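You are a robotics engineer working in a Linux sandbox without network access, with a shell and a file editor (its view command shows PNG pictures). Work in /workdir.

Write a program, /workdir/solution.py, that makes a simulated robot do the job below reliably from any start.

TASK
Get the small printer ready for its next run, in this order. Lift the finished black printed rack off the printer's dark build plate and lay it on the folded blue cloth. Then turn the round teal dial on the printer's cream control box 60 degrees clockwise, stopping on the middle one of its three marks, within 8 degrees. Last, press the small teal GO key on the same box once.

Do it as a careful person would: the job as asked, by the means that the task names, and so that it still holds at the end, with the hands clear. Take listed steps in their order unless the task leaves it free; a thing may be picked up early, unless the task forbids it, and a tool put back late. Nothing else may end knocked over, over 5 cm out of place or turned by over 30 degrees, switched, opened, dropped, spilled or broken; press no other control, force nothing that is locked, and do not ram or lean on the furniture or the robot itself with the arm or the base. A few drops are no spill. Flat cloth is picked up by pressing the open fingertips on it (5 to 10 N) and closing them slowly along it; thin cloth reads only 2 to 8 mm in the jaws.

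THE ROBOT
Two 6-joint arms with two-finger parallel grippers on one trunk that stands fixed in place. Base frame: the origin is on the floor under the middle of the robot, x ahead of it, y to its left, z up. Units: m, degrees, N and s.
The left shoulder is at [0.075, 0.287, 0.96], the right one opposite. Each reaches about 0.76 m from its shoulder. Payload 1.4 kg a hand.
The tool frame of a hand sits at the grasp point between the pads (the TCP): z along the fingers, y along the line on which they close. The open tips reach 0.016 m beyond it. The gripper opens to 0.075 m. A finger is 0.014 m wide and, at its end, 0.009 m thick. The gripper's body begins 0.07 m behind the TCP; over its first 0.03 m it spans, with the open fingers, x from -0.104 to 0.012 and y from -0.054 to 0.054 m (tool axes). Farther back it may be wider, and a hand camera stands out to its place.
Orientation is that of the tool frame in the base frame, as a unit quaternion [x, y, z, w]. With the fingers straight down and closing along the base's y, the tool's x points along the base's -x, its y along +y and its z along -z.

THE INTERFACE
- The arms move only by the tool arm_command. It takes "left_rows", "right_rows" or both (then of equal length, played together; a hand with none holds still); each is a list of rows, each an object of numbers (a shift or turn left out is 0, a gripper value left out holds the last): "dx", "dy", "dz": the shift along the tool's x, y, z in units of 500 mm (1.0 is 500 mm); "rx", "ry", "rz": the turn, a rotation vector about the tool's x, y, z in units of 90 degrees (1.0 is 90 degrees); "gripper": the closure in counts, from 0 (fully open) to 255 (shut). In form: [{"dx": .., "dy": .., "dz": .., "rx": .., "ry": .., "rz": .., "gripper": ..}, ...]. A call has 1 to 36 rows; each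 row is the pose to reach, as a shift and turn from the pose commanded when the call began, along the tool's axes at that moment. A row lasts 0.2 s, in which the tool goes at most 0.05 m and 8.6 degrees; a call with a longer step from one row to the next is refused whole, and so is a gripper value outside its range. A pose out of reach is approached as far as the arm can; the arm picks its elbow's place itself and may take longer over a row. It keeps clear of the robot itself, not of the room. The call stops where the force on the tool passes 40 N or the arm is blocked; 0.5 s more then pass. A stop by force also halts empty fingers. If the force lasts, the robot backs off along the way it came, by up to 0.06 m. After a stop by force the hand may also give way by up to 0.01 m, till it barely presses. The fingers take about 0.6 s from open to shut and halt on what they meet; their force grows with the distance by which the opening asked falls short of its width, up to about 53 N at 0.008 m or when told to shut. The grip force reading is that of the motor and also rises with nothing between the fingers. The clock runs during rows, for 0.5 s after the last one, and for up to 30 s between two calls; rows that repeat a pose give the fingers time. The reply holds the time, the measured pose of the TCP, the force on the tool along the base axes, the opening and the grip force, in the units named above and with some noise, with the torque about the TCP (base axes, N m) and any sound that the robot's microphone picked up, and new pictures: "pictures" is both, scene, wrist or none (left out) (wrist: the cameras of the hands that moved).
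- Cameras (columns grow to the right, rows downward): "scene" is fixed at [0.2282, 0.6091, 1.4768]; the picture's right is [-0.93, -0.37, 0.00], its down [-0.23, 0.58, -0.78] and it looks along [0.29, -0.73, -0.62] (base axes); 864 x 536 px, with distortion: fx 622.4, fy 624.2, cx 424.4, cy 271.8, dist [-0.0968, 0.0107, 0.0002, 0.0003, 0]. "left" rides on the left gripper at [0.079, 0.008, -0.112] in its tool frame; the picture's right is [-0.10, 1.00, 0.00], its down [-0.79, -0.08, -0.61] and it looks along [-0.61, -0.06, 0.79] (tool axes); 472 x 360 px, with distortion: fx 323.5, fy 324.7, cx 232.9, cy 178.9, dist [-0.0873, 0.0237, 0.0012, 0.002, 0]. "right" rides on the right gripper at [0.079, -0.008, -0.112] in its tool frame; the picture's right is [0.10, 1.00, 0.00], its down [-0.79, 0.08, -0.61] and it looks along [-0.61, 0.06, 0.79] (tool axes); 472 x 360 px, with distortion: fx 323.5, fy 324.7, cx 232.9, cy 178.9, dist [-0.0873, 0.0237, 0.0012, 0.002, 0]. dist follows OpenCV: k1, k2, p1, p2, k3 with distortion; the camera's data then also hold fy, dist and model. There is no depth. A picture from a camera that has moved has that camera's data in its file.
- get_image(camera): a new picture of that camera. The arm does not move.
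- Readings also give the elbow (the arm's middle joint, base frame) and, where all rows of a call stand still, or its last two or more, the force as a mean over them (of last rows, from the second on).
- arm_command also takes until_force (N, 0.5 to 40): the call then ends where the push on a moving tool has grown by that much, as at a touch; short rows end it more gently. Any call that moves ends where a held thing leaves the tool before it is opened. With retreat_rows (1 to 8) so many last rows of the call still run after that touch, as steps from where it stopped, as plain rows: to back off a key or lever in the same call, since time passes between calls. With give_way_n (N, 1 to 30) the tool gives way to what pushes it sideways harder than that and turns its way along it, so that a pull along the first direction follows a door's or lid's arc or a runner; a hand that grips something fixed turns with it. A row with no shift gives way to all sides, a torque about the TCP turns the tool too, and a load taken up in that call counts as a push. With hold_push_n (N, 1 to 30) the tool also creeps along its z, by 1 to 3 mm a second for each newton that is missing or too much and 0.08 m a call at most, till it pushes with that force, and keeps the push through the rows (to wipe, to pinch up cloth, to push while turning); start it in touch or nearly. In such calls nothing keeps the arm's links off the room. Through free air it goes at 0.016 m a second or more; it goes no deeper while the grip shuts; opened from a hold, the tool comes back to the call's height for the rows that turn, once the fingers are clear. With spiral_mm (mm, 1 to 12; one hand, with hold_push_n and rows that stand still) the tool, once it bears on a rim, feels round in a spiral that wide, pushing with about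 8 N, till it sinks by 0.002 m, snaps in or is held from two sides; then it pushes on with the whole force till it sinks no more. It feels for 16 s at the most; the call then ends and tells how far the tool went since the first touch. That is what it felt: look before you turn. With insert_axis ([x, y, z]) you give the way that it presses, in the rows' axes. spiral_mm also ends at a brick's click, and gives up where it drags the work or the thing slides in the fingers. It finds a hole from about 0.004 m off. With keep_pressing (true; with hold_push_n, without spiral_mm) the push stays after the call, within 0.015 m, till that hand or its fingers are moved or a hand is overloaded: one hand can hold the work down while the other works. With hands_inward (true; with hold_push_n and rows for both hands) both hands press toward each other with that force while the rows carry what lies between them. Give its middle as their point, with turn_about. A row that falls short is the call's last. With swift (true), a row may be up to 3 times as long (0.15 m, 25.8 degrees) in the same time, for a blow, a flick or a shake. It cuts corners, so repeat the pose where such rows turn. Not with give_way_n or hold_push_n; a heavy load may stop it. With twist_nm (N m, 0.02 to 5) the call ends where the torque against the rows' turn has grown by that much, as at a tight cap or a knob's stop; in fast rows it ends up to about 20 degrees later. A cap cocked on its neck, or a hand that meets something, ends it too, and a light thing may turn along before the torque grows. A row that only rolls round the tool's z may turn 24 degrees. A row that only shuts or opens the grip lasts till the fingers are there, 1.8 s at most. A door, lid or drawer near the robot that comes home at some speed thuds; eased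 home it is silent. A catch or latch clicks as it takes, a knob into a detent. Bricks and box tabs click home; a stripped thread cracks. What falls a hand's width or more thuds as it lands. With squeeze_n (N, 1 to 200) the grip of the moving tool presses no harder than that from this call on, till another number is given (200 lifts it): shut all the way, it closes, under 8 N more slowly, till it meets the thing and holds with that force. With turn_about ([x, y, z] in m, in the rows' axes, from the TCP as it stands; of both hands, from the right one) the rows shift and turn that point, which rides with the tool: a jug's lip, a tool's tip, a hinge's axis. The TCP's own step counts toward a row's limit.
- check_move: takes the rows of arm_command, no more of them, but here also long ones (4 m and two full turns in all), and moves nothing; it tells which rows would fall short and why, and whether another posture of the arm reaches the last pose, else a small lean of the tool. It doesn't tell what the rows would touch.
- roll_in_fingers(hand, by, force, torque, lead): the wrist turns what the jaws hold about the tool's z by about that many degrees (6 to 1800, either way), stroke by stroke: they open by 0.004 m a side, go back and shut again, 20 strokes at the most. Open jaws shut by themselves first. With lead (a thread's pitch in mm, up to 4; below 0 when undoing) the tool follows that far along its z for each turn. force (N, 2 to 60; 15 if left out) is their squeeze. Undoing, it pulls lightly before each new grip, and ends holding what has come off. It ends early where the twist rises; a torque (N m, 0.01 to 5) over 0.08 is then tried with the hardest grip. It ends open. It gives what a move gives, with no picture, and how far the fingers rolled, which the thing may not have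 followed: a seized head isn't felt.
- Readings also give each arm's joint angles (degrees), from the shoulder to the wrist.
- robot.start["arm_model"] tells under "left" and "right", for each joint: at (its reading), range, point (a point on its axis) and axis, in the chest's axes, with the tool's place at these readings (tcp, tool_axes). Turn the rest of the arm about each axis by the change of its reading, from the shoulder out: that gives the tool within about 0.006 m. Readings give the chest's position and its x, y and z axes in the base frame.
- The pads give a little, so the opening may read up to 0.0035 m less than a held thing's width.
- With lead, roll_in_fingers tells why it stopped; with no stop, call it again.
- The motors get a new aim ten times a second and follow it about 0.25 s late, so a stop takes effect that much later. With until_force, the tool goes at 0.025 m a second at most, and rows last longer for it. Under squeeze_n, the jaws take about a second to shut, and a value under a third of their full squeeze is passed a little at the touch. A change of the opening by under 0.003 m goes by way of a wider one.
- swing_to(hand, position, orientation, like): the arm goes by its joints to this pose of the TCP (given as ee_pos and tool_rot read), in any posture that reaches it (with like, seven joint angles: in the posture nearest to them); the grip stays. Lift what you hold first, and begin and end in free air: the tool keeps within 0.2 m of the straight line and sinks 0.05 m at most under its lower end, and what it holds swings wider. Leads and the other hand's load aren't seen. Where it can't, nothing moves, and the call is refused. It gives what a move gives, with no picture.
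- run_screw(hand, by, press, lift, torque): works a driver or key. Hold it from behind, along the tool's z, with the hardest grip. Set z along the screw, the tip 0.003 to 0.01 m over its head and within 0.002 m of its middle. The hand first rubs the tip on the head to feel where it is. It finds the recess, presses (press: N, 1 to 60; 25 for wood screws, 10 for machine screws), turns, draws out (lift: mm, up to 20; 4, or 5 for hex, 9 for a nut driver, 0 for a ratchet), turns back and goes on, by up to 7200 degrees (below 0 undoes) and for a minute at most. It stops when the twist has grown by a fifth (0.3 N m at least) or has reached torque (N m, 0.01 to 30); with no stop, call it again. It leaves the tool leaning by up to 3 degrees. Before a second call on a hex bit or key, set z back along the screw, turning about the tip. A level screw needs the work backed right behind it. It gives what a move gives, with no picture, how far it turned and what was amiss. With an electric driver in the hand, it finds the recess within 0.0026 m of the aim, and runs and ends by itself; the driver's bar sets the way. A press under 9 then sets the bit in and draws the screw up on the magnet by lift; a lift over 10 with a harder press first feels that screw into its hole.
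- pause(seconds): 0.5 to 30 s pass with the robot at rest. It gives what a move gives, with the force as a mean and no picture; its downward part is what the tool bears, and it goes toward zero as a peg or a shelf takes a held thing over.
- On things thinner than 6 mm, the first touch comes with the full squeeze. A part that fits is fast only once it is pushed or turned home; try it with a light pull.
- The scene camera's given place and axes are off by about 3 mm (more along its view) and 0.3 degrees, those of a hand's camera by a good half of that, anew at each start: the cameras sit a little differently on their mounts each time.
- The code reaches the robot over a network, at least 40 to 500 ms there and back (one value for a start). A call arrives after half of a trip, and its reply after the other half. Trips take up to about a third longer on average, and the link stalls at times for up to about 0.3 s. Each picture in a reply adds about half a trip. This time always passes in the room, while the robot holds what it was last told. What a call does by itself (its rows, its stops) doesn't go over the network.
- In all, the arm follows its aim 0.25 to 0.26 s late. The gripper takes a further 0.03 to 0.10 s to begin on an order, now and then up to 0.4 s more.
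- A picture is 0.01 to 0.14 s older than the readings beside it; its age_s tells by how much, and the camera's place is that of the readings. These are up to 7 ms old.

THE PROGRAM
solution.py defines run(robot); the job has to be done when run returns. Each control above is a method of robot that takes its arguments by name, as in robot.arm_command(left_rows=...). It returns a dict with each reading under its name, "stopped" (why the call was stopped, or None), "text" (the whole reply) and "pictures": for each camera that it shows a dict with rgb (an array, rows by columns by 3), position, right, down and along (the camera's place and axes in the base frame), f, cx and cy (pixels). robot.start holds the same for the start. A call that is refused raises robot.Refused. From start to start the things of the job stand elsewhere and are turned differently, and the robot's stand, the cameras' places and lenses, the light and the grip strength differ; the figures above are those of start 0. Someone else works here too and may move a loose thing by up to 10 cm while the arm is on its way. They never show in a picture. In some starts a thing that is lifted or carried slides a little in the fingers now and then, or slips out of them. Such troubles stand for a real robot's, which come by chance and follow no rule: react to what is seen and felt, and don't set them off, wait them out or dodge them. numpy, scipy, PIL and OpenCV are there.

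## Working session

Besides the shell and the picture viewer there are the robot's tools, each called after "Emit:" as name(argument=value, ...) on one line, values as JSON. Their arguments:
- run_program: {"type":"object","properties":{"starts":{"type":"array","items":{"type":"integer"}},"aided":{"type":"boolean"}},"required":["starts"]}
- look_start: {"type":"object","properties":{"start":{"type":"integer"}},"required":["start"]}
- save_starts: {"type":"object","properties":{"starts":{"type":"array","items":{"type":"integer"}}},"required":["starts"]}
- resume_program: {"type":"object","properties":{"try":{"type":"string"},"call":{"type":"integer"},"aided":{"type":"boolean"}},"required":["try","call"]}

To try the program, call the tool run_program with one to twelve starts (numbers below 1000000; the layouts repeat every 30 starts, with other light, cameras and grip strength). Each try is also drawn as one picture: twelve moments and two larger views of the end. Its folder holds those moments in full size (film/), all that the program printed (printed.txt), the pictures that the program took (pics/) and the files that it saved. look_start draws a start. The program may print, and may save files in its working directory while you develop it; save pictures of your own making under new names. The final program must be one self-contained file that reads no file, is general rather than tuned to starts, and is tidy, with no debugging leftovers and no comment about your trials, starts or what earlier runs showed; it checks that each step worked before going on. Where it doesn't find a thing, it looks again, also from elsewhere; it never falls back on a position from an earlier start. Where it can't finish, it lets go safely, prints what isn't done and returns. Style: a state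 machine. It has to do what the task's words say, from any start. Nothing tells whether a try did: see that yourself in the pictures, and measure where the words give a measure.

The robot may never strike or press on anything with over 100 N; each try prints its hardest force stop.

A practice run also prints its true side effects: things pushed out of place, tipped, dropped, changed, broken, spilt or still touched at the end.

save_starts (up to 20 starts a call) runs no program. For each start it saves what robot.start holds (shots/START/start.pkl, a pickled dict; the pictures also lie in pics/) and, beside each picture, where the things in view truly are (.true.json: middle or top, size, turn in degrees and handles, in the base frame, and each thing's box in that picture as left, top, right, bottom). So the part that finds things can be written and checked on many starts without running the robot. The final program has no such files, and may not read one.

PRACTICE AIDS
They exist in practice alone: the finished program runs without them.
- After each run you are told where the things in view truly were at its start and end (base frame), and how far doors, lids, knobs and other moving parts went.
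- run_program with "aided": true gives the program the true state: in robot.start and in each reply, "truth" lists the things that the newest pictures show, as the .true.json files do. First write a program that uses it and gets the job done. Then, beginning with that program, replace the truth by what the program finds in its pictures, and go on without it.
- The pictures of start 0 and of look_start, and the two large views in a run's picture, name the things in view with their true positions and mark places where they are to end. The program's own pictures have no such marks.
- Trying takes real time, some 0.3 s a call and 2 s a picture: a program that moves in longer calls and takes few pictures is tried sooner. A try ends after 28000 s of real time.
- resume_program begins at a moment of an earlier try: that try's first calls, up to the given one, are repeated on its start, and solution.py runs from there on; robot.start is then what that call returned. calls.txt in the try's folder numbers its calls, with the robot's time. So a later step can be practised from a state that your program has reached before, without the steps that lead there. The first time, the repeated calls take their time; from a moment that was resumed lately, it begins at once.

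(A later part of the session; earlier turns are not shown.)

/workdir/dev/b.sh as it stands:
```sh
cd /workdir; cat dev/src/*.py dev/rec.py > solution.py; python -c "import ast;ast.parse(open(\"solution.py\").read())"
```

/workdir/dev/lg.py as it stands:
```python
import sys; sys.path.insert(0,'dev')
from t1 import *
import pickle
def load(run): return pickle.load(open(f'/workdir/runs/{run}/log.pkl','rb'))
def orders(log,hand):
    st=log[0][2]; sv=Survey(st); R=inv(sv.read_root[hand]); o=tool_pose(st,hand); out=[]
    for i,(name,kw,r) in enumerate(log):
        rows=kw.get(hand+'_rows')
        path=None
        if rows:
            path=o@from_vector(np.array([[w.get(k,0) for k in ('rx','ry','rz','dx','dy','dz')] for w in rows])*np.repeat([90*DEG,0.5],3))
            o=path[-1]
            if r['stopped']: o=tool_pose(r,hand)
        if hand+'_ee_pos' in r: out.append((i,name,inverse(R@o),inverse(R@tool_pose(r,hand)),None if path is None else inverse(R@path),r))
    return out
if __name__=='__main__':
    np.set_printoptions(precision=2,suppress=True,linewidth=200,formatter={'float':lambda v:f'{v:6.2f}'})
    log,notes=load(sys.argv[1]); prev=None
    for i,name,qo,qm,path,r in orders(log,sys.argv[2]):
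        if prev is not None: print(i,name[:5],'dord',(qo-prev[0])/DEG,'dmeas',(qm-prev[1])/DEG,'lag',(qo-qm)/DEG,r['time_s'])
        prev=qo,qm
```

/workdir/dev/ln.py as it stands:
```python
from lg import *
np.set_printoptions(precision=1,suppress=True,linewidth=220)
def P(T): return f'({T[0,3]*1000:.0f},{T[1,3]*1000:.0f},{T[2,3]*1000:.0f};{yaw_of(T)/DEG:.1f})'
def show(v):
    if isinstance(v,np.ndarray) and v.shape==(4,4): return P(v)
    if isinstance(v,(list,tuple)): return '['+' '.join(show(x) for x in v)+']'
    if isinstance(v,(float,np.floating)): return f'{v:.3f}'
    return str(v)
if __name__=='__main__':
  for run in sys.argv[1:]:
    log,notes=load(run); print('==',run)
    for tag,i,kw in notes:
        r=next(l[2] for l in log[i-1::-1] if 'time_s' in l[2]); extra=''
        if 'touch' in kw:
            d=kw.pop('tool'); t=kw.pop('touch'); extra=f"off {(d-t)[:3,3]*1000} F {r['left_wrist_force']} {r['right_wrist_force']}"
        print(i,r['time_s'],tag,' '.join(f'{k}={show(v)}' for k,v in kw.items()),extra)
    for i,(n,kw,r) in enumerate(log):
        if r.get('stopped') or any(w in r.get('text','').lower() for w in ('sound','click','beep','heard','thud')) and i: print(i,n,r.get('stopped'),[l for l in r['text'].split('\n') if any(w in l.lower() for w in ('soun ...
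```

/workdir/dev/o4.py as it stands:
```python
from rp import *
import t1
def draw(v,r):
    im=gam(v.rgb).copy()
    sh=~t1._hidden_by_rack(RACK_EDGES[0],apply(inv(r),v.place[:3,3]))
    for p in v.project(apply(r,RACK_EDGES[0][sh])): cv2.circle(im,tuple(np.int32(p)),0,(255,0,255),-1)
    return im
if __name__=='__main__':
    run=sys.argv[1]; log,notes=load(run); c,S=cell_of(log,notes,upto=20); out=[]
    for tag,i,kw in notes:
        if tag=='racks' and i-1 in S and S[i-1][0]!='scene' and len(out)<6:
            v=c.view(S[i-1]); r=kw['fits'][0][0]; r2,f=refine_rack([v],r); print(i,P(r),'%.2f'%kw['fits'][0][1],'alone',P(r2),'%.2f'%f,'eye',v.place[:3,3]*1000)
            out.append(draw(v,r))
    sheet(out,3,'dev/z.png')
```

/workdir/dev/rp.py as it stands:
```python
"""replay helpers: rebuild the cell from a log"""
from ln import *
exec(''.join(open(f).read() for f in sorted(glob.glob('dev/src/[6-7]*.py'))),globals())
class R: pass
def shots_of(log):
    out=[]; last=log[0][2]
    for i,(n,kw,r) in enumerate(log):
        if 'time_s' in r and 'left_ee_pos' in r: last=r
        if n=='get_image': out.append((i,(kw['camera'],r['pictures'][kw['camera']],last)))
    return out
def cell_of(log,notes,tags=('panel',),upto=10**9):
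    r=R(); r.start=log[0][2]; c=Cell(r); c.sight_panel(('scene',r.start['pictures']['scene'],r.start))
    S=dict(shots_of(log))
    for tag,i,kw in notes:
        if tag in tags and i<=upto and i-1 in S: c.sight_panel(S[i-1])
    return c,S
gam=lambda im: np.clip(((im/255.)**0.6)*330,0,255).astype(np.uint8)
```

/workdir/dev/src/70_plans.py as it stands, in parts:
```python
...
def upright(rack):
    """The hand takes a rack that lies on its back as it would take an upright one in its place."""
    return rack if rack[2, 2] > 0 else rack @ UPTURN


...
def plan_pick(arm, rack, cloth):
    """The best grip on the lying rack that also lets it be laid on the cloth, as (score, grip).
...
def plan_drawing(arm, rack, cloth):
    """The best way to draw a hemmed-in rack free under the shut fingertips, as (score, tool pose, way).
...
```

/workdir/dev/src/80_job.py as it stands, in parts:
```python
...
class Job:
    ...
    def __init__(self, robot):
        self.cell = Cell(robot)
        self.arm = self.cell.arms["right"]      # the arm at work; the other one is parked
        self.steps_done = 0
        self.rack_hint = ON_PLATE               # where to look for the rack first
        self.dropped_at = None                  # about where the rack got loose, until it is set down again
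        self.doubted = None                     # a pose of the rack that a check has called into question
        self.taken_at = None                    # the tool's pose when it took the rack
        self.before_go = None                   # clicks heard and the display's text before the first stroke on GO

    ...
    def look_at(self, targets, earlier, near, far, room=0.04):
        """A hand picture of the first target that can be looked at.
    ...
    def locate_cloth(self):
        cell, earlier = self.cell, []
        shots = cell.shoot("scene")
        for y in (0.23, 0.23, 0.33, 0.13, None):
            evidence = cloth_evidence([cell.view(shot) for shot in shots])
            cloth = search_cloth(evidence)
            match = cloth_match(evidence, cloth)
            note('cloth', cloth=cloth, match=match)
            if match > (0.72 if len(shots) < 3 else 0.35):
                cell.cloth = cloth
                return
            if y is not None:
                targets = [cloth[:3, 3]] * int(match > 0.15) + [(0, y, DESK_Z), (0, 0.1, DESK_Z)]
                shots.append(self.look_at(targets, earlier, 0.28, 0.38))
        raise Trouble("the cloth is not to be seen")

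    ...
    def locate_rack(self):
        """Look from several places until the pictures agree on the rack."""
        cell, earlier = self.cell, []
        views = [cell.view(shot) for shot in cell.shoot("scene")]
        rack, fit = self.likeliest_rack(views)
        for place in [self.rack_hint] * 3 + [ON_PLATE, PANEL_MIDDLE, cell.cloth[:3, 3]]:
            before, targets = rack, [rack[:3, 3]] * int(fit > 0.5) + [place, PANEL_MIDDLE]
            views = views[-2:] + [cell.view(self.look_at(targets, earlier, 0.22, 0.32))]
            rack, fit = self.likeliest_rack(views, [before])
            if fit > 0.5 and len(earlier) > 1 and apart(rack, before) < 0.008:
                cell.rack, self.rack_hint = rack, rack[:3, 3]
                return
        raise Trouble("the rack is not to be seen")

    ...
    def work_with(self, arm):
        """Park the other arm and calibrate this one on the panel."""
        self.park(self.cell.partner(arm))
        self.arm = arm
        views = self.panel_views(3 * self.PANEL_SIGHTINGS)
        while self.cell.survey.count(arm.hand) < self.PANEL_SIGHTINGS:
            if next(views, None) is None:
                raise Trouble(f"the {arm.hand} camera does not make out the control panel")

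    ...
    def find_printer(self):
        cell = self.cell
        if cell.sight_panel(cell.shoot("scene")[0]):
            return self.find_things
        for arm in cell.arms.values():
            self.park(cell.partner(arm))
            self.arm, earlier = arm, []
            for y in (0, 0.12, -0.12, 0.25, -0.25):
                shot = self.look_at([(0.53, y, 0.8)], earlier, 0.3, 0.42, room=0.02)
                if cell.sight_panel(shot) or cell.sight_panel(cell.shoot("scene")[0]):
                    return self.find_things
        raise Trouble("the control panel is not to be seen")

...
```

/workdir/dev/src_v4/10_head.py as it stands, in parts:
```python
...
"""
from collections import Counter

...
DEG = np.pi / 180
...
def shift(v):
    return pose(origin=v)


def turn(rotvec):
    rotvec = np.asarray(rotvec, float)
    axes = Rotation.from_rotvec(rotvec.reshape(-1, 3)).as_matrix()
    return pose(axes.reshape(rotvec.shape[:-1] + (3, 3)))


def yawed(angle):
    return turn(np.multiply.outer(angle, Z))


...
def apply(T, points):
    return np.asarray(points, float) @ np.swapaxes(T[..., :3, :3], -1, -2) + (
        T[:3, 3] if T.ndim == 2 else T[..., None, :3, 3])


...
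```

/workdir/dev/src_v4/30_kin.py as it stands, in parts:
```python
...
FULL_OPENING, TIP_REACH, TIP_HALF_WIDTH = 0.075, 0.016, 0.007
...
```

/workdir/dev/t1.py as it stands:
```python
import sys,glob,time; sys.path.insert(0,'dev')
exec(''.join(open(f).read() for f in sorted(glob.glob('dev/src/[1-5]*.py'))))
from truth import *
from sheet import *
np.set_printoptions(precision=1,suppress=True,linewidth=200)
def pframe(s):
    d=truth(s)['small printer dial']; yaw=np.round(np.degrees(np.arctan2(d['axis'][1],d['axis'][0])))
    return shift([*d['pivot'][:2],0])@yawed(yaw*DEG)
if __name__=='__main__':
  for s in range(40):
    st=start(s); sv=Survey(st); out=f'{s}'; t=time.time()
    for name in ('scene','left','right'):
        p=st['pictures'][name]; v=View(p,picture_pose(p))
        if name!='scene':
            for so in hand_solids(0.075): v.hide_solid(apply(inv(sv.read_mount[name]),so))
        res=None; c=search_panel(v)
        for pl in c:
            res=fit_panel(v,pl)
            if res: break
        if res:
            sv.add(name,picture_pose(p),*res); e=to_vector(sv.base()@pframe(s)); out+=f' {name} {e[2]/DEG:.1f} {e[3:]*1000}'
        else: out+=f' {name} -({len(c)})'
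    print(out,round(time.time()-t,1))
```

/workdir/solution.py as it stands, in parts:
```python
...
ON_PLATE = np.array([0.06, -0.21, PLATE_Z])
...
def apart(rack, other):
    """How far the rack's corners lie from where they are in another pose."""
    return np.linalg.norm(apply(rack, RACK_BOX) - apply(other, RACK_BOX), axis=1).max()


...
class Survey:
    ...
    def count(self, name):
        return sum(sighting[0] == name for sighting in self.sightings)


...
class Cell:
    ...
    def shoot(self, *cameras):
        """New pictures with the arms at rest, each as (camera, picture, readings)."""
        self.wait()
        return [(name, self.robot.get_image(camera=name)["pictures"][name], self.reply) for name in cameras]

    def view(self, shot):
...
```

View /workdir/runs/039_start10/film.png

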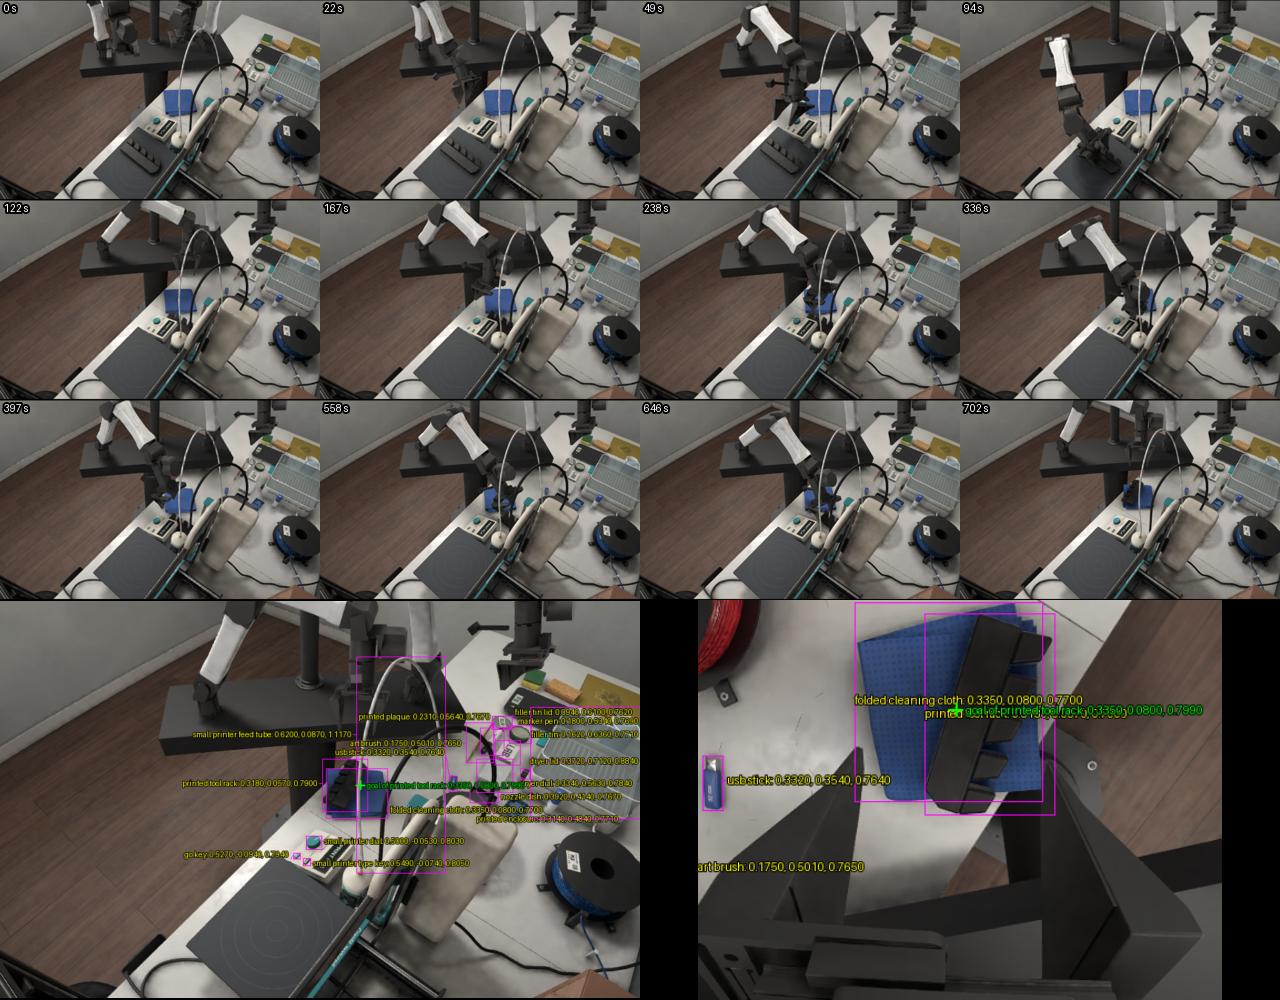

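```bash
cd /workdir; cat > dev/t22.py <<'E'
from o4 import *
import time
run='038_start10'; log,notes=load(run); c,S=cell_of(log,notes,upto=20)
cloth=[kw['cloth'] for t,i,kw in notes if t=='cloth' and i<90][-1]; c.cloth=cloth
for roll in (90,-90,86):
    rack=shift((0.092,0.089-(0.02 if roll<0 else 0),0.7915))@yawed(-1.3*DEG)@turn(roll*DEG*X); c.rack=rack
    for h,a in c.arms.items():
        t=time.time(); p=plan_pick(a,upright(rack),cloth); d=plan_drawing(a,upright(rack),cloth)
        print(roll,h,'pick',p[0],'draw %.2f'%d[0], None if d[1] is None else (apply(d[1],TIP_REACH*Z)*1000, d[1][:3,2]*100, d[2]*1000),'%.1fs'%(time.time()-t))
E
python dev/t22.py
```

```text
90 left pick -inf draw -1.04 (array([ 31.8,  80.4, 824.5]), array([-13.9, -15.5, -97.8]), array([17.5, 30.3,  0. ])) 4.1s
90 right pick -inf draw -1.05 (array([ 31.8,  80.4, 826.5]), array([ 50. ,   0. , -86.6]), array([17.5, 30.3,  0. ])) 3.0s
-90 left pick -inf draw -1.04 (array([ 32.2,  80.4, 824.5]), array([-13.9, -15.5, -97.8]), array([17.5, 30.3,  0. ])) 3.9s
-90 right pick -inf draw -1.05 (array([ 32.2,  80.4, 826.5]), array([ 50. ,   0. , -86.6]), array([17.5, 30.3,  0. ])) 2.7s
86 left pick -inf draw -1.04 (array([ 31.8,  80.4, 825.2]), array([-13.9, -15.5, -97.8]), array([17.5, 30.3,  0. ])) 3.9s
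86 right pick -inf draw -1.05 (array([ 31.8,  80.4, 827.3]), array([ 50. ,   0. , -86.6]), array([17.5, 30.3,  0. ])) 2.6s
```

```bash
cd /workdir; python dev/ln.py 034_start88 | cut -c1-200 | head -20; python dev/o4.py 034_start88; python - <<'E'
import sys,glob,os; sys.path.insert(0,'dev')
from lg import *
rows=[]
for d in sorted(glob.glob('runs/0[23]*_start*')):
    run=os.path.basename(d)
    if int(run[:3])<22 or not os.path.exists(d+'/log.pkl'): continue
    try: log,notes=load(run)
    except Exception as e: continue
    first=next((k for k,(t,i,kw) in enumerate(notes) if t in('hover','options','shut')),None)
    if first is None: continue
    r=[kw['fits'][0][1] for t,i,kw in notes[:first] if t=='racks']
    if r: rows.append((int(run.split('start')[1])%30,run,np.round(r,2).tolist()))
for r in sorted(rows): print(r)
E
```

```text
== 034_start88
7 11.2 panel ok=True 
11 20.8 panel ok=True 
14 24.8 panel ok=True 
18 34.8 panel ok=True 
20 36.4 cloth cloth=(-18,178,780;69.0) match=0.925 
22 38.2 racks fits=[[(97,-248,850;-176.7) 0.466] [(199,-288,850;-67.4) 0.267]] 
25 44.4 racks fits=[[(109,-307,850;5.0) 0.525] [(101,-273,850;-175.1) 0.412]] 
29 60.5 racks fits=[[(108,-305,850;3.4) 0.572] [(108,-305,850;3.5) 0.572]] 
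37 76.9 racks fits=[[(109,-307,850;4.9) 0.498] [(98,-248,850;-176.5) 0.402]] 
37 76.9 hover rack=(108,-305,850;3.4) seen=(109,-307,850;4.9) fit=0.498 own=0.322 
39 82.7 down height=-0.001 
40 84.4 shut opening=0.062 grip=(-56,-0,14;180.0) off [ 1.7 -0.9  1.7] F [0.6, -0.5, -0.1] [1.4, 0.7, 1.7]
47 96.4 overcloth here=0.608 best=(-18,178,780;69.0) there=0.608 opening=0.062 
51 102.8 down height=0.005 opening=0.062 
58 113.7 laid fit=0.742 rack=(-12,181,780;39.0) cloth=(-14,174,780;69.0) 
61 120.3 panel ok=True 
61 120.3 pointer angle=1.051 
72 137.7 down height=-0.003 
73 138.9 shut opening=0.032 off [ 2.8  1.1 -2.5] F [0.6, 0.1, 0.5] [-0.1, 1.1, 3.7]
25 (109,-307,850;5.0) 0.52 alone (108,-311,850;3.7) 0.14 eye [  26.8 -217.4 1074. ]
29 (108,-305,850;3.4) 0.57 alone (107,-305,850;3.0) 0.67 eye [ -87.7 -225.8 1023.5]
37 (109,-307,850;4.9) 0.50 alone (105,-310,850;3.3) 0.35 eye [ -84.5 -325.3  868.8]
(0, '029_start30', [0.94, 0.74, 0.69, 0.69])
(0, '038_start30', [0.94, 0.82, 0.76])
(3, '038_start3', [0.67, 0.71, 0.65])
(4, '038_start4', [0.6, 0.71, 0.67])
(5, '034_start65', [0.8, 0.77, 0.76, 0.78])
(6, '029_start36', [0.58, 0.7, 0.6, 0.55])
(6, '033_start36', [0.55, 0.73, 0.66, 0.55])
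(6, '034_start66', [0.78, 0.68, 0.62, 0.75])
(8, '029_start8', [0.93, 0.73, 0.71, 0.72])
(8, '031_start8', [0.92, 0.72, 0.65, 0.72])
(10, '029_start10', [0.79, 0.75, 0.73, 0.66])
(10, '036_start10', [0.3, 0.55, 0.59])
(10, '037_start10', [0.31, 0.53, 0.6])
(10, '038_start10', [0.63, 0.76, 0.75])
(10, '039_start10', [0.35, 0.63, 0.66])
(11, '034_start71', [0.93, 0.82, 0.76, 0.51])
(11, '038_start11', [0.45, 0.72, 0.71])
(12, '029_start12', [0.74, 0.74, 0.69, 0.77])
(12, '031_start12', [0.74, 0.76, 0.74, 0.77])
(13, '032_start13', [0.93, 0.86, 0.88, 0.9])
(14, '028_start44', [0.82, 0.81, 0.77, 0.62])
(14, '029_start14', [0.92, 0.79, 0.78, 0.33])
(14, '035_start14', [0.79, 0.89, 0.82])
(14, '038_start14', [0.94, 0.84, 0.78])
(15, '028_start45', [0.85, 0.7, 0.64, 0.8])
(15, '034_start75', [0.77, 0.7, 0.67, 0.69])
(16, '034_start76', [0.63, 0.68, 0.47, 0.49, 0.7, 0.72])
(17, '034_start77', [0.75, 0.67, 0.64, 0.71])
(18, '030_start18', [0.72, 0.72, 0.66, 0.77])
(18, '033_start18', [0.72, 0.72, 0.68, 0.78])
(19, '028_start49', [0.47, 0.53, 0.65, 0.43])
(19, '034_start79', [0.79, 0.56, 0.54, 0.63])
(19, '038_start19', [0.55, 0.63, 0.71])
(20, '029_start20', [0.73, 0.69, 0.45, 0.36, 0.37, 0.48, 0.66, 0.76])
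(20, '031_start20', [0.73, 0.73, 0.7, 0.75])
(21, '032_start21', [0.86, 0.77, 0.69, 0.68])
(22, '028_start52', [0.71, 0.65, 0.67, 0.36])
(22, '030_start22', [0.76, 0.77, 0.76, 0.39])
(23, '028_start53', [0.67, 0.76, 0.66, 0.51])
(23, '029_start23', [0.91, 0.8, 0.78, 0.55])
(23, '031_start23', [0.9, 0.83, 0.81, 0.46])
(24, '038_start24', [0.87, 0.76, 0.74])
(25, '028_start55', [0.75, 0.81, 0.65, 0.69])
(25, '032_start25', [0.8, 0.77, 0.74, 0.75])
(26, '028_start56', [0.63, 0.66, 0.61, 0.61])
(26, '029_start26', [0.91, 0.74, 0.59, 0.76])
(26, '030_start26', [0.86, 0.83, 0.72, 0.75])
(26, '033_start26', [0.87, 0.82, 0.74, 0.74])
(27, '028_start57', [0.83, 0.8, 0.76, 0.62])
(27, '032_start27', [0.74, 0.76, 0.76, 0.71])
(28, '028_start58', [0.49, 0.44, 0.49, 0.57, 0.48])
(28, '034_start88', [0.47, 0.52, 0.57, 0.5])
(29, '028_start59', [0.92, 0.74, 0.73, 0.44])
(29, '029_start29', [0.66, 0.61, 0.58, 0.44])
(29, '031_start29', [0.66, 0.73, 0.73, 0.52])
```

View /workdir/dev/z.png

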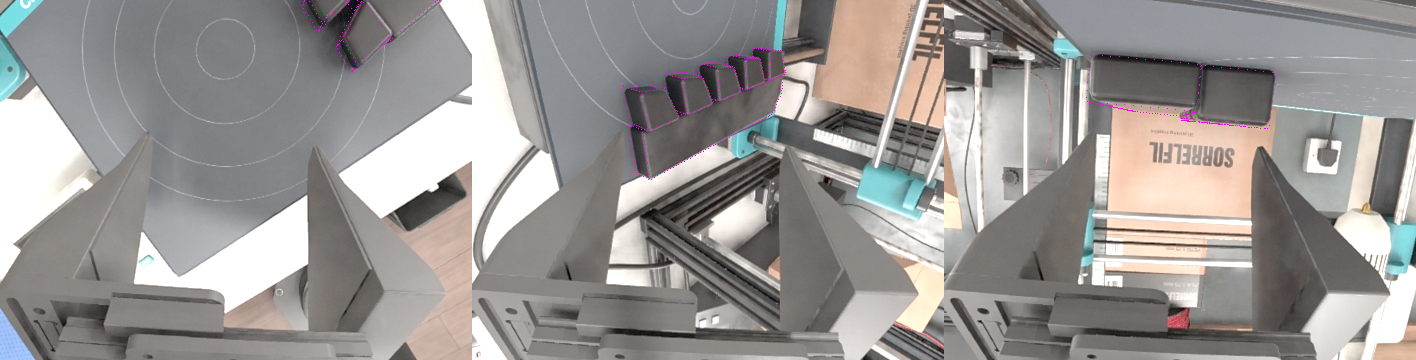

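```bash
cd /workdir; python - <<'E'
p='dev/src/80_job.py'; s=open(p).read()
def rep(a,b):
    global s
    assert s.count(a)==1,(a,s.count(a))
    s=s.replace(a,b)
rep("""        self.rack_hint = ON_PLATE               # where to look for the rack first
""","""        self.looks = defaultdict(list)          # for each thing being sought: the places it has been sought from
        self.rack_hint = ON_PLATE               # where to look for the rack first
""")
rep("""        cell, earlier = self.cell, []
        shots = cell.shoot("scene")
""","""        cell, earlier = self.cell, self.looks["cloth"]
        shots = cell.shoot("scene")
""")
rep("""                cell.cloth = cloth
                return
""","""                cell.cloth = cloth
                return earlier.clear()
""")
rep("""        cell, earlier = self.cell, []
        views = [cell.view(shot) for shot in cell.shoot("scene")]
""","""        cell, earlier = self.cell, self.looks["rack"]
        views = [cell.view(shot) for shot in cell.shoot("scene")]
""")
rep("""            if fit > 0.5 and len(earlier) > 1 and apart(rack, before) < 0.008:
                cell.rack, self.rack_hint = rack, rack[:3, 3]
                return
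""","""            if fit > 0.5 and len(views) > 2 and apart(rack, before) < 0.008:
                cell.rack, self.rack_hint = rack, rack[:3, 3]
                return earlier.clear()
""")
rep("""            self.arm, earlier = arm, []
            for y in (0, 0.12, -0.12, 0.25, -0.25):
                shot = self.look_at([(0.53, y, 0.8)], earlier, 0.3, 0.42, room=0.02)
""","""            self.arm = arm
            for y in (0, 0.12, -0.12, 0.25, -0.25):
                shot = self.look_at([(0.53, y, 0.8)], self.looks["printer"], 0.3, 0.42, room=0.02)
""")
s=s.replace("""                return earlier.clear()
""","""                earlier.clear()
                return
""")
open(p,'w').write(s)
p='dev/src/10_head.py'; s=open(p).read()
rep("from collections import Counter","from collections import Counter, defaultdict")
open(p,'w').write(s)
E
sh dev/b.sh; awk 'length>120{print FILENAME": "FNR": "length}' dev/src/*.py; python -m pyflakes solution.py 2>&1 | head
```

```text
dev/src/70_plans.py: 138: 121
python3.13: No module named pyflakes
```

Emit:
run_program(starts=[118,109,91,92,97,99])

```text
start 118: the program ran to its end; ended at 255 s after 135 calls; force stops 0; side effects: none; picture: runs/040_start118/film.png
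truly, at the start (base frame, m): printed tool rack middle [0.675, -0.196, 0.86], turned 4.0 degrees; folded cleaning cloth middle [0.552, 0.284, 0.77], turned -110.0 degrees; small printer dial middle [0.565, 0.109, 0.803], turned to 0.0 degrees (shut 0.0, open 120.0); go key middle [0.556, 0.061, 0.794], slid to -0.0 (shut 0.0, open 0.002); large printer cord middle [0.64, -0.339, 0.717]; slate build plate middle [0.658, -0.111, 0.849], turned -90.0 degrees; small printer bed middle [0.657, -0.106, 0.837], slid to 0.0 (shut 0.0, open 0.17); small printer type key middle [0.586, 0.059, 0.805], slid to -0.0 (shut 0.0, open 0.002); large printer type key middle [0.703, -0.556, 0.813], slid to -0.0 (shut 0.0, open 0.002); home key middle [0.721, -0.556, 0.822], slid to -0.0 (shut 0.0, open 0.002); large printer power switch middle [0.75, -0.523, 0.801], turned to -12.0 degrees (shut -12.0, open 12.0)
truly, at the end (base frame, m): printed tool rack middle [0.553, 0.284, 0.79], turned 41.0 degrees; folded cleaning cloth middle [0.552, 0.284, 0.77], turned -110.0 degrees; small printer dial middle [0.565, 0.109, 0.803], turned to 60.3 degrees (shut 0.0, open 120.0); go key middle [0.556, 0.061, 0.794], slid to -0.0 (shut 0.0, open 0.002)
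truly, parts that move: small printer dial turns from 0 (shut) to 120 (open) degrees: 0 at the start, 0 to 60.4 on the way, 60.3 at the end; go key slides from 0 (shut) to 2 (open) mm: -0 at the start, -0 to 0.5 on the way, -0 at the end; small printer bed slides from 0 (shut) to 170 (open) mm: 0 at the start, 0 to 0 on the way, 0 at the end; small printer type key slides from 0 (shut) to 2 (open) mm: -0 at the start, -0 to -0 on the way, -0 at the end; large printer type key slides from 0 (shut) to 2 (open) mm: -0 at the start, -0 to -0 on the way, -0 at the end; home key slides from 0 (shut) to 2 (open) mm: -0 at the start, -0 to -0 on the way, -0 at the end; large printer power switch turns from -12 (shut) to 12 (open) degrees: -12 at the start, -12 to -12 on the way, -12 at the end; small printer head slides from -15 (shut) to 210 (open) mm: 0 at the start, 0 to 0 on the way, 0 at the end
pick_rack: the rack is no longer where it was
The printer is ready.

start 109: the program ran to its end; ended at 203 s after 107 calls; force stops 0; side effects: none; picture: runs/040_start109/film.png
truly, at the start (base frame, m): printed tool rack middle [0.573, -0.253, 0.86], turned 174.0 degrees; folded cleaning cloth middle [0.493, 0.288, 0.77], turned 125.0 degrees; small printer dial middle [0.515, 0.059, 0.803], turned to 0.0 degrees (shut 0.0, open 120.0); go key middle [0.506, 0.011, 0.794], slid to -0.0 (shut 0.0, open 0.002); small printer type key middle [0.536, 0.009, 0.805], slid to -0.0 (shut 0.0, open 0.002); small printer feed tube middle [0.7, 0.073, 1.117]; large printer cord middle [0.59, -0.389, 0.717]
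truly, at the end (base frame, m): printed tool rack middle [0.493, 0.294, 0.79], turned -153.0 degrees; folded cleaning cloth middle [0.493, 0.288, 0.77], turned 125.0 degrees; small printer dial middle [0.515, 0.059, 0.803], turned to 59.4 degrees (shut 0.0, open 120.0)
truly, parts that move: small printer dial turns from 0 (shut) to 120 (open) degrees: 0 at the start, 0 to 59.4 on the way, 59.4 at the end; go key slides from 0 (shut) to 2 (open) mm: -0 at the start, -0 to 1.3 on the way, -0 at the end; small printer type key slides from 0 (shut) to 2 (open) mm: -0 at the start, -0 to -0 on the way, -0 at the end; small printer bed slides from 0 (shut) to 170 (open) mm: 0 at the start, 0 to 0.2 on the way, 0.2 at the end; small printer head slides from -15 (shut) to 210 (open) mm: 0 at the start, 0 to 0 on the way, 0 at the end; small printer power switch turns from -12 (shut) to 12 (open) degrees: 12 at the start, 12 to 12 on the way, 12 at the end; small printer beam slides from -80 (shut) to 80 (open) mm: 0 at the start, 0 to 0 on the way, 0 at the end; small printer spool turntable turns from 0 (shut) to 360 (open) degrees: -0 at the start, -0 to -0 on the way, -0 at the end
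The printer is ready.

start 91: the program ran to its end; ended at 194 s after 103 calls; force stops 0; side effects: none; picture: runs/040_start91/film.png
truly, at the start (base frame, m): printed tool rack middle [0.719, -0.099, 0.86], turned 45.0 degrees; folded cleaning cloth middle [0.341, 0.201, 0.77], turned 39.0 degrees; small printer dial middle [0.535, -0.018, 0.803], turned to 0.0 degrees (shut 0.0, open 120.0); go key middle [0.562, -0.059, 0.794], slid to -0.0 (shut 0.0, open 0.002); usb stick middle [0.368, 0.389, 0.764], turned -25.0 degrees; small printer feed tube middle [0.655, 0.122, 1.117]; small printer type key middle [0.585, -0.039, 0.805], slid to -0.0 (shut 0.0, open 0.002); crimson pla spool middle [0.555, 0.343, 0.81], turned -25.0 degrees
truly, at the end (base frame, m): printed tool rack middle [0.341, 0.208, 0.79], turned 61.0 degrees; folded cleaning cloth middle [0.341, 0.201, 0.77], turned 39.0 degrees; small printer dial middle [0.535, -0.018, 0.803], turned to 59.0 degrees (shut 0.0, open 120.0); go key middle [0.562, -0.059, 0.794], slid to -0.0 (shut 0.0, open 0.002); art brush middle [0.211, 0.536, 0.765], turned -43.0 degrees; marker pen middle [0.216, 0.569, 0.769], turned -48.0 degrees; printed enclosure middle [0.35, 0.52, 0.771], turned -45.0 degrees; printed plaque middle [0.267, 0.599, 0.767], turned -45.0 degrees; usb stick middle [0.368, 0.389, 0.764], turned -25.0 degrees; dryer dial middle [0.369, 0.598, 0.784], turned to 0.0 degrees (shut 0.0, open 120.0); dryer start key middle [0.33, 0.648, 0.786], slid to -0.0 (shut 0.0, open 0.002); filler tin lid middle [0.129, 0.646, 0.762], turned -20.0 degrees; nozzle dish middle [0.428, 0.449, 0.767], turned 45.0 degrees; filler tin middle [0.198, 0.672, 0.771], turned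 -45.0 degrees; printed sensor case middle [0.474, 0.523, 0.768], turned -54.0 degrees; bench scale tare button middle [0.074, 0.703, 0.779], slid to -0.0 (shut 0.0, open 0.002)
truly, parts that move: small printer dial turns from 0 (shut) to 120 (open) degrees: 0 at the start, 0 to 59.1 on the way, 59 at the end; go key slides from 0 (shut) to 2 (open) mm: -0 at the start, -0 to 2 on the way, -0 at the end; small printer type key slides from 0 (shut) to 2 (open) mm: -0 at the start, -0 to -0 on the way, -0 at the end; dryer dial turns from 0 (shut) to 120 (open) degrees: 0 at the start, 0 to 0 on the way, 0 at the end; dryer start key slides from 0 (shut) to 2 (open) mm: -0 at the start, -0 to -0 on the way, -0 at the end; dryer lid turns from 0 (shut) to 95 (open) degrees: -0 at the start, -0 to -0 on the way, -0 at the end; small printer head slides from -15 (shut) to 210 (open) mm: 0 at the start, 0 to 0 on the way, 0 at the end; small printer power switch turns from -12 (shut) to 12 (open) degrees: 12 at the start, 12 to 12 on the way, 12 at the end
The printer is ready.

start 92: the program ran to its end; ended at 370 s after 177 calls; force stops 0; side effects: none; picture: runs/040_start92/film.png
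truly, at the start (base frame, m): printed tool rack middle [0.755, -0.134, 0.86], turned 45.0 degrees; folded cleaning cloth middle [0.384, 0.159, 0.77], turned 16.0 degrees; small printer dial middle [0.57, -0.053, 0.803], turned to 0.0 degrees (shut 0.0, open 120.0); go key middle [0.597, -0.094, 0.794], slid to -0.0 (shut 0.0, open 0.002); usb stick middle [0.403, 0.354, 0.764], turned -25.0 degrees; printed enclosure middle [0.385, 0.485, 0.771], turned -45.0 degrees; nozzle dish middle [0.463, 0.414, 0.767], turned 45.0 degrees; art brush middle [0.246, 0.501, 0.765], turned -43.0 degrees; marker pen middle [0.251, 0.534, 0.769], turned -48.0 degrees; crimson pla spool middle [0.59, 0.308, 0.81], turned -25.0 degrees; printed plaque middle [0.302, 0.564, 0.767], turned -45.0 degrees; dryer dial middle [0.404, 0.563, 0.784], turned to 0.0 degrees (shut 0.0, open 120.0); printed sensor case middle [0.509, 0.488, 0.768], turned -54.0 degrees; dryer start key middle [0.365, 0.612, 0.786], slid to -0.0 (shut 0.0, open 0.002); glue stick middle [0.534, 0.569, 0.808], turned -45.0 degrees; small printer type key middle [0.62, -0.074, 0.805], slid to -0.0 (shut 0.0, open 0.002)
truly, at the end (base frame, m): printed tool rack middle [0.401, 0.162, 0.79], turned 52.0 degrees; folded cleaning cloth middle [0.384, 0.159, 0.77], turned 16.0 degrees; small printer dial middle [0.57, -0.053, 0.803], turned to 59.2 degrees (shut 0.0, open 120.0); go key middle [0.597, -0.094, 0.794], slid to -0.0 (shut 0.0, open 0.002); art brush middle [0.246, 0.501, 0.765], turned -43.0 degrees; marker pen middle [0.251, 0.534, 0.769], turned -48.0 degrees; printed plaque middle [0.302, 0.564, 0.767], turned -45.0 degrees; printed enclosure middle [0.385, 0.485, 0.771], turned -45.0 degrees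; filler tin lid middle [0.165, 0.61, 0.762], turned -20.0 degrees; filler tin middle [0.233, 0.636, 0.771], turned -45.0 degrees; dryer start key middle [0.365, 0.612, 0.786], slid to -0.0 (shut 0.0, open 0.002); dryer dial middle [0.404, 0.563, 0.784], turned to 0.0 degrees (shut 0.0, open 120.0); bench scale tare button middle [0.109, 0.668, 0.779], slid to -0.0 (shut 0.0, open 0.002); usb stick middle [0.403, 0.354, 0.764], turned -25.0 degrees; nozzle dish middle [0.463, 0.414, 0.767], turned 45.0 degrees; dryer lid middle [0.442, 0.712, 0.884], turned to -0.0 degrees (shut 0.0, open 95.0)
truly, parts that move: small printer dial turns from 0 (shut) to 120 (open) degrees: 0 at the start, 0 to 59.2 on the way, 59.2 at the end; go key slides from 0 (shut) to 2 (open) mm: -0 at the start, -0 to 2 on the way, -0 at the end; dryer dial turns from 0 (shut) to 120 (open) degrees: 0 at the start, 0 to 0 on the way, 0 at the end; dryer start key slides from 0 (shut) to 2 (open) mm: -0 at the start, -0 to -0 on the way, -0 at the end; small printer type key slides from 0 (shut) to 2 (open) mm: -0 at the start, -0 to -0 on the way, -0 at the end; bench scale tare button slides from 0 (shut) to 2 (open) mm: -0 at the start, -0 to -0 on the way, -0 at the end; dryer lid turns from 0 (shut) to 95 (open) degrees: -0 at the start, -0 to -0 on the way, -0 at the end; small printer bed slides from 0 (shut) to 170 (open) mm: 0 at the start, 0 to 0.1 on the way, 0.1 at the end
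pick_rack: the rack is no longer where it was
lay_rack: the right arm was stopped: stopped in row 1 (right hand): the held thing left the tool; the commanded pose is now the measured one
The printer is ready.

start 97: the program ran to its end; ended at 223 s after 118 calls; force stops 0; side effects: none; picture: runs/040_start97/film.png
truly, at the start (base frame, m): printed tool rack middle [0.755, -0.063, 0.86], turned 45.0 degrees; folded cleaning cloth middle [0.442, 0.098, 0.77], turned 132.0 degrees; small printer dial middle [0.57, 0.017, 0.803], turned to 0.0 degrees (shut 0.0, open 120.0); go key middle [0.597, -0.023, 0.794], slid to -0.0 (shut 0.0, open 0.002); small printer type key middle [0.62, -0.003, 0.805], slid to -0.0 (shut 0.0, open 0.002); usb stick middle [0.403, 0.424, 0.764], turned -25.0 degrees
truly, at the end (base frame, m): printed tool rack middle [0.444, 0.101, 0.79], turned 91.0 degrees; folded cleaning cloth middle [0.442, 0.098, 0.77], turned 132.0 degrees; small printer dial middle [0.57, 0.017, 0.803], turned to 59.0 degrees (shut 0.0, open 120.0); go key middle [0.597, -0.023, 0.794], slid to -0.0 (shut 0.0, open 0.002); art brush middle [0.246, 0.571, 0.765], turned -43.0 degrees; marker pen middle [0.251, 0.605, 0.769], turned -48.0 degrees; printed enclosure middle [0.385, 0.555, 0.771], turned -45.0 degrees; usb stick middle [0.403, 0.424, 0.764], turned -25.0 degrees; printed plaque middle [0.302, 0.634, 0.767], turned -45.0 degrees; filler tin lid middle [0.164, 0.681, 0.762], turned -20.0 degrees; dryer dial middle [0.404, 0.634, 0.784], turned to 0.0 degrees (shut 0.0, open 120.0); nozzle dish middle [0.463, 0.485, 0.767], turned 45.0 degrees; filler tin middle [0.233, 0.707, 0.771], turned -45.0 degrees; dryer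 start key middle [0.365, 0.683, 0.786], slid to -0.0 (shut 0.0, open 0.002); bench scale tare button middle [0.109, 0.738, 0.779], slid to -0.0 (shut 0.0, open 0.002); printed sensor case middle [0.509, 0.559, 0.768], turned -54.0 degrees
truly, parts that move: small printer dial turns from 0 (shut) to 120 (open) degrees: 0 at the start, 0 to 59 on the way, 59 at the end; go key slides from 0 (shut) to 2 (open) mm: -0 at the start, -0 to 1.7 on the way, -0 at the end; small printer type key slides from 0 (shut) to 2 (open) mm: -0 at the start, -0 to -0 on the way, -0 at the end; dryer dial turns from 0 (shut) to 120 (open) degrees: 0 at the start, 0 to 0 on the way, 0 at the end; dryer start key slides from 0 (shut) to 2 (open) mm: -0 at the start, -0 to -0 on the way, -0 at the end; bench scale tare button slides from 0 (shut) to 2 (open) mm: -0 at the start, -0 to -0 on the way, -0 at the end; small printer bed slides from 0 (shut) to 170 (open) mm: 0 at the start, 0 to 0 on the way, 0 at the end; small printer head slides from -15 (shut) to 210 (open) mm: 0 at the start, 0 to 0 on the way, 0 at the end
The printer is ready.

start 99: the program ran to its end; ended at 204 s after 113 calls; force stops 0; side effects: none; picture: runs/040_start99/film.png
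truly, at the start (base frame, m): printed tool rack middle [0.719, -0.099, 0.86], turned 45.0 degrees; folded cleaning cloth middle [0.344, 0.174, 0.77], turned -6.0 degrees; small printer dial middle [0.535, -0.018, 0.803], turned to 0.0 degrees (shut 0.0, open 120.0); go key middle [0.562, -0.059, 0.794], slid to -0.0 (shut 0.0, open 0.002); usb stick middle [0.368, 0.389, 0.764], turned -25.0 degrees; brass nozzle middle [0.419, 0.44, 0.769], turned -45.0 degrees; nozzle dish middle [0.428, 0.449, 0.767], turned 45.0 degrees; brass nozzle middle [0.436, 0.457, 0.769], turned -45.0 degrees; crimson pla spool middle [0.555, 0.343, 0.81], turned -25.0 degrees; printed enclosure middle [0.35, 0.52, 0.771], turned -45.0 degrees; art brush middle [0.211, 0.536, 0.765], turned -43.0 degrees; printed sensor case middle [0.474, 0.523, 0.768], turned -54.0 degrees; marker pen middle [0.216, 0.569, 0.769], turned -48.0 degrees; dryer dial middle [0.369, 0.598, 0.784], turned to 0.0 degrees (shut 0.0, open 120.0); small printer feed tube middle [0.655, 0.122, 1.117]; printed plaque middle [0.267, 0.599, 0.767], turned -45.0 degrees
truly, at the end (base frame, m): printed tool rack middle [0.349, 0.18, 0.79], turned 45.0 degrees; folded cleaning cloth middle [0.344, 0.174, 0.77], turned -6.0 degrees; small printer dial middle [0.535, -0.018, 0.803], turned to 59.4 degrees (shut 0.0, open 120.0); go key middle [0.562, -0.059, 0.794], slid to -0.0 (shut 0.0, open 0.002); art brush middle [0.211, 0.536, 0.765], turned -43.0 degrees; marker pen middle [0.216, 0.569, 0.769], turned -48.0 degrees; printed enclosure middle [0.35, 0.52, 0.771], turned -45.0 degrees; printed plaque middle [0.267, 0.599, 0.767], turned -45.0 degrees; usb stick middle [0.368, 0.389, 0.764], turned -25.0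 degrees; dryer dial middle [0.369, 0.598, 0.784], turned to 0.0 degrees (shut 0.0, open 120.0); dryer start key middle [0.33, 0.648, 0.786], slid to -0.0 (shut 0.0, open 0.002); brass nozzle middle [0.419, 0.44, 0.769], turned -45.0 degrees; filler tin lid middle [0.129, 0.646, 0.762], turned -20.0 degrees; filler tin middle [0.198, 0.672, 0.771], turned -45.0 degrees; nozzle dish middle [0.428, 0.449, 0.767], turned 45.0 degrees; brass nozzle middle [0.436, 0.457, 0.769], turned -45.0 degrees
truly, parts that move: small printer dial turns from 0 (shut) to 120 (open) degrees: 0 at the start, 0 to 59.4 on the way, 59.4 at the end; go key slides from 0 (shut) to 2 (open) mm: -0 at the start, -0 to 2 on the way, -0 at the end; dryer dial turns from 0 (shut) to 120 (open) degrees: 0 at the start, 0 to 0 on the way, 0 at the end; dryer start key slides from 0 (shut) to 2 (open) mm: -0 at the start, -0 to -0 on the way, -0 at the end; small printer type key slides from 0 (shut) to 2 (open) mm: -0 at the start, -0 to -0 on the way, -0 at the end; small printer head slides from -15 (shut) to 210 (open) mm: 0 at the start, 0 to 0 on the way, 0 at the end; small printer power switch turns from -12 (shut) to 12 (open) degrees: 12 at the start, 12 to 12 on the way, 12 at the end; small printer beam slides from -80 (shut) to 80 (open) mm: 0 at the start, 0 to 0 on the way, 0 at the end
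The printer is ready.
```

```bash
cd /workdir; python dev/ln.py 040_start118 | cut -c1-220; python dev/ln.py 040_start109 040_start91 040_start92 040_start97 040_start99 | grep -E "==|press|display|click|thud" | cut -c1-220
```

```text
== 040_start118
7 9.0 panel ok=True 
11 19.0 panel ok=True 
14 23.9 panel ok=True 
17 28.3 panel ok=True 
19 30.2 cloth cloth=(-16,168,780;69.0) match=0.327 
22 34.7 cloth cloth=(-16,170,780;69.0) match=0.930 
24 36.7 racks fits=[[(108,-307,850;3.4) 0.803] [(103,-270,850;-175.5) 0.423]] 
27 43.1 racks fits=[[(108,-309,850;3.4) 0.741] [(108,-309,850;3.5) 0.740]] 
30 50.2 racks fits=[[(108,-309,850;3.6) 0.686] [(108,-309,850;3.6) 0.685]] 
30 50.2 options scores=[0.811] 
41 68.7 racks fits=[[(193,-318,850;-0.4) 0.426] [(195,-271,850;-90.5) 0.329]] 
41 68.7 hover rack=(108,-309,850;3.6) seen=(123,-302,850;5.1) fit=0.518 own=0.518 
41 68.7 trouble text=the rack is no longer where it was 
47 78.1 cloth cloth=(-16,168,780;69.0) match=0.933 
49 80.1 racks fits=[[(192,-317,850;-1.3) 0.509] [(195,-191,850;-90.1) 0.343]] 
52 87.9 racks fits=[[(53,140,760;-110.9) 0.423] [(45,119,780;-111.0) 0.413]] 
56 102.7 racks fits=[[(110,-309,850;6.9) 0.456] [(53,140,760;-110.9) 0.424]] 
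59 114.3 racks fits=[[(109,-309,850;3.9) 0.551] [(109,-309,850;3.9) 0.551]] 
59 114.3 options scores=[0.787] 
66 129.6 down height=-0.000 
67 131.5 shut opening=0.063 grip=(-56,-0,14;180.0) off [ 1.  -0.9  1.9] F [-0.3, -0.2, -0.6] [0.7, -1.2, 2.4]
75 144.9 overcloth here=0.765 best=(-18,168,780;69.0) there=0.766 opening=0.063 
82 155.4 down height=0.002 opening=0.063 
89 167.0 laid fit=0.997 rack=(-8,174,780;40.7) cloth=(-12,172,780;66.0) 
92 172.9 panel ok=True 
92 172.9 pointer angle=1.048 
104 194.9 down height=-0.002 
105 196.2 shut opening=0.033 off [ 3.1 -0.4 -1.7] F [0.6, 0.8, 1.2] [1.8, 2.3, 2.2]
113 212.6 panel ok=True 
113 212.6 pointer angle=0.006 
116 216.3 panel ok=True 
129 238.4 press bearing=-0.014 off [-0.2 -1.   5.5] F [-0.4, 1.5, 0.6] [3.3, 3.9, -2.4]
134 246.9 panel ok=True 
134 246.9 display same=0.254 clicks=2 
105 arm_command None ['heard: click']
125 arm_command None ['heard: click, click']
== 040_start109
101 186.5 press bearing=0.011 off [2.7 2.9 1.5] F [-0.7, 0.1, 0.0] [5.0, 4.8, 2.0]
106 194.8 display same=0.264 clicks=1 
78 arm_command None ['heard: click']
100 arm_command None ['heard: click']
== 040_start91
94 170.9 press bearing=0.014 off [ 2.4 -0.3 -0.4] F [-0.2, 0.0, 0.1] [-0.9, -0.7, 4.5]
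103 189.4 display same=0.278 clicks=1 
73 arm_command None ['heard: click']
93 arm_command None ['heard: click']
== 040_start92
168 346.7 press bearing=0.015 off [1.6 0.5 0.2] F [0.1, -0.6, 0.1] [-0.5, -0.3, 4.4]
177 365.1 display same=0.275 clicks=1 
134 arm_command None ['heard: click']
167 arm_command None ['heard: click']
== 040_start97
112 205.8 press bearing=0.014 off [ 1.2 -0.4  0.8] F [0.1, 0.3, -0.2] [-0.7, -0.2, 3.0]
117 214.4 display same=0.250 clicks=1 
85 arm_command None ['heard: click']
111 arm_command None ['heard: click']
== 040_start99
104 182.8 press bearing=0.017 off [ 2.4 -0.9 -1. ] F [-0.3, 0.4, -0.3] [-4.5, -2.3, 4.0]
113 199.3 display same=0.258 clicks=1 
77 arm_command None ['heard: click']
103 arm_command None ['heard: click']
```

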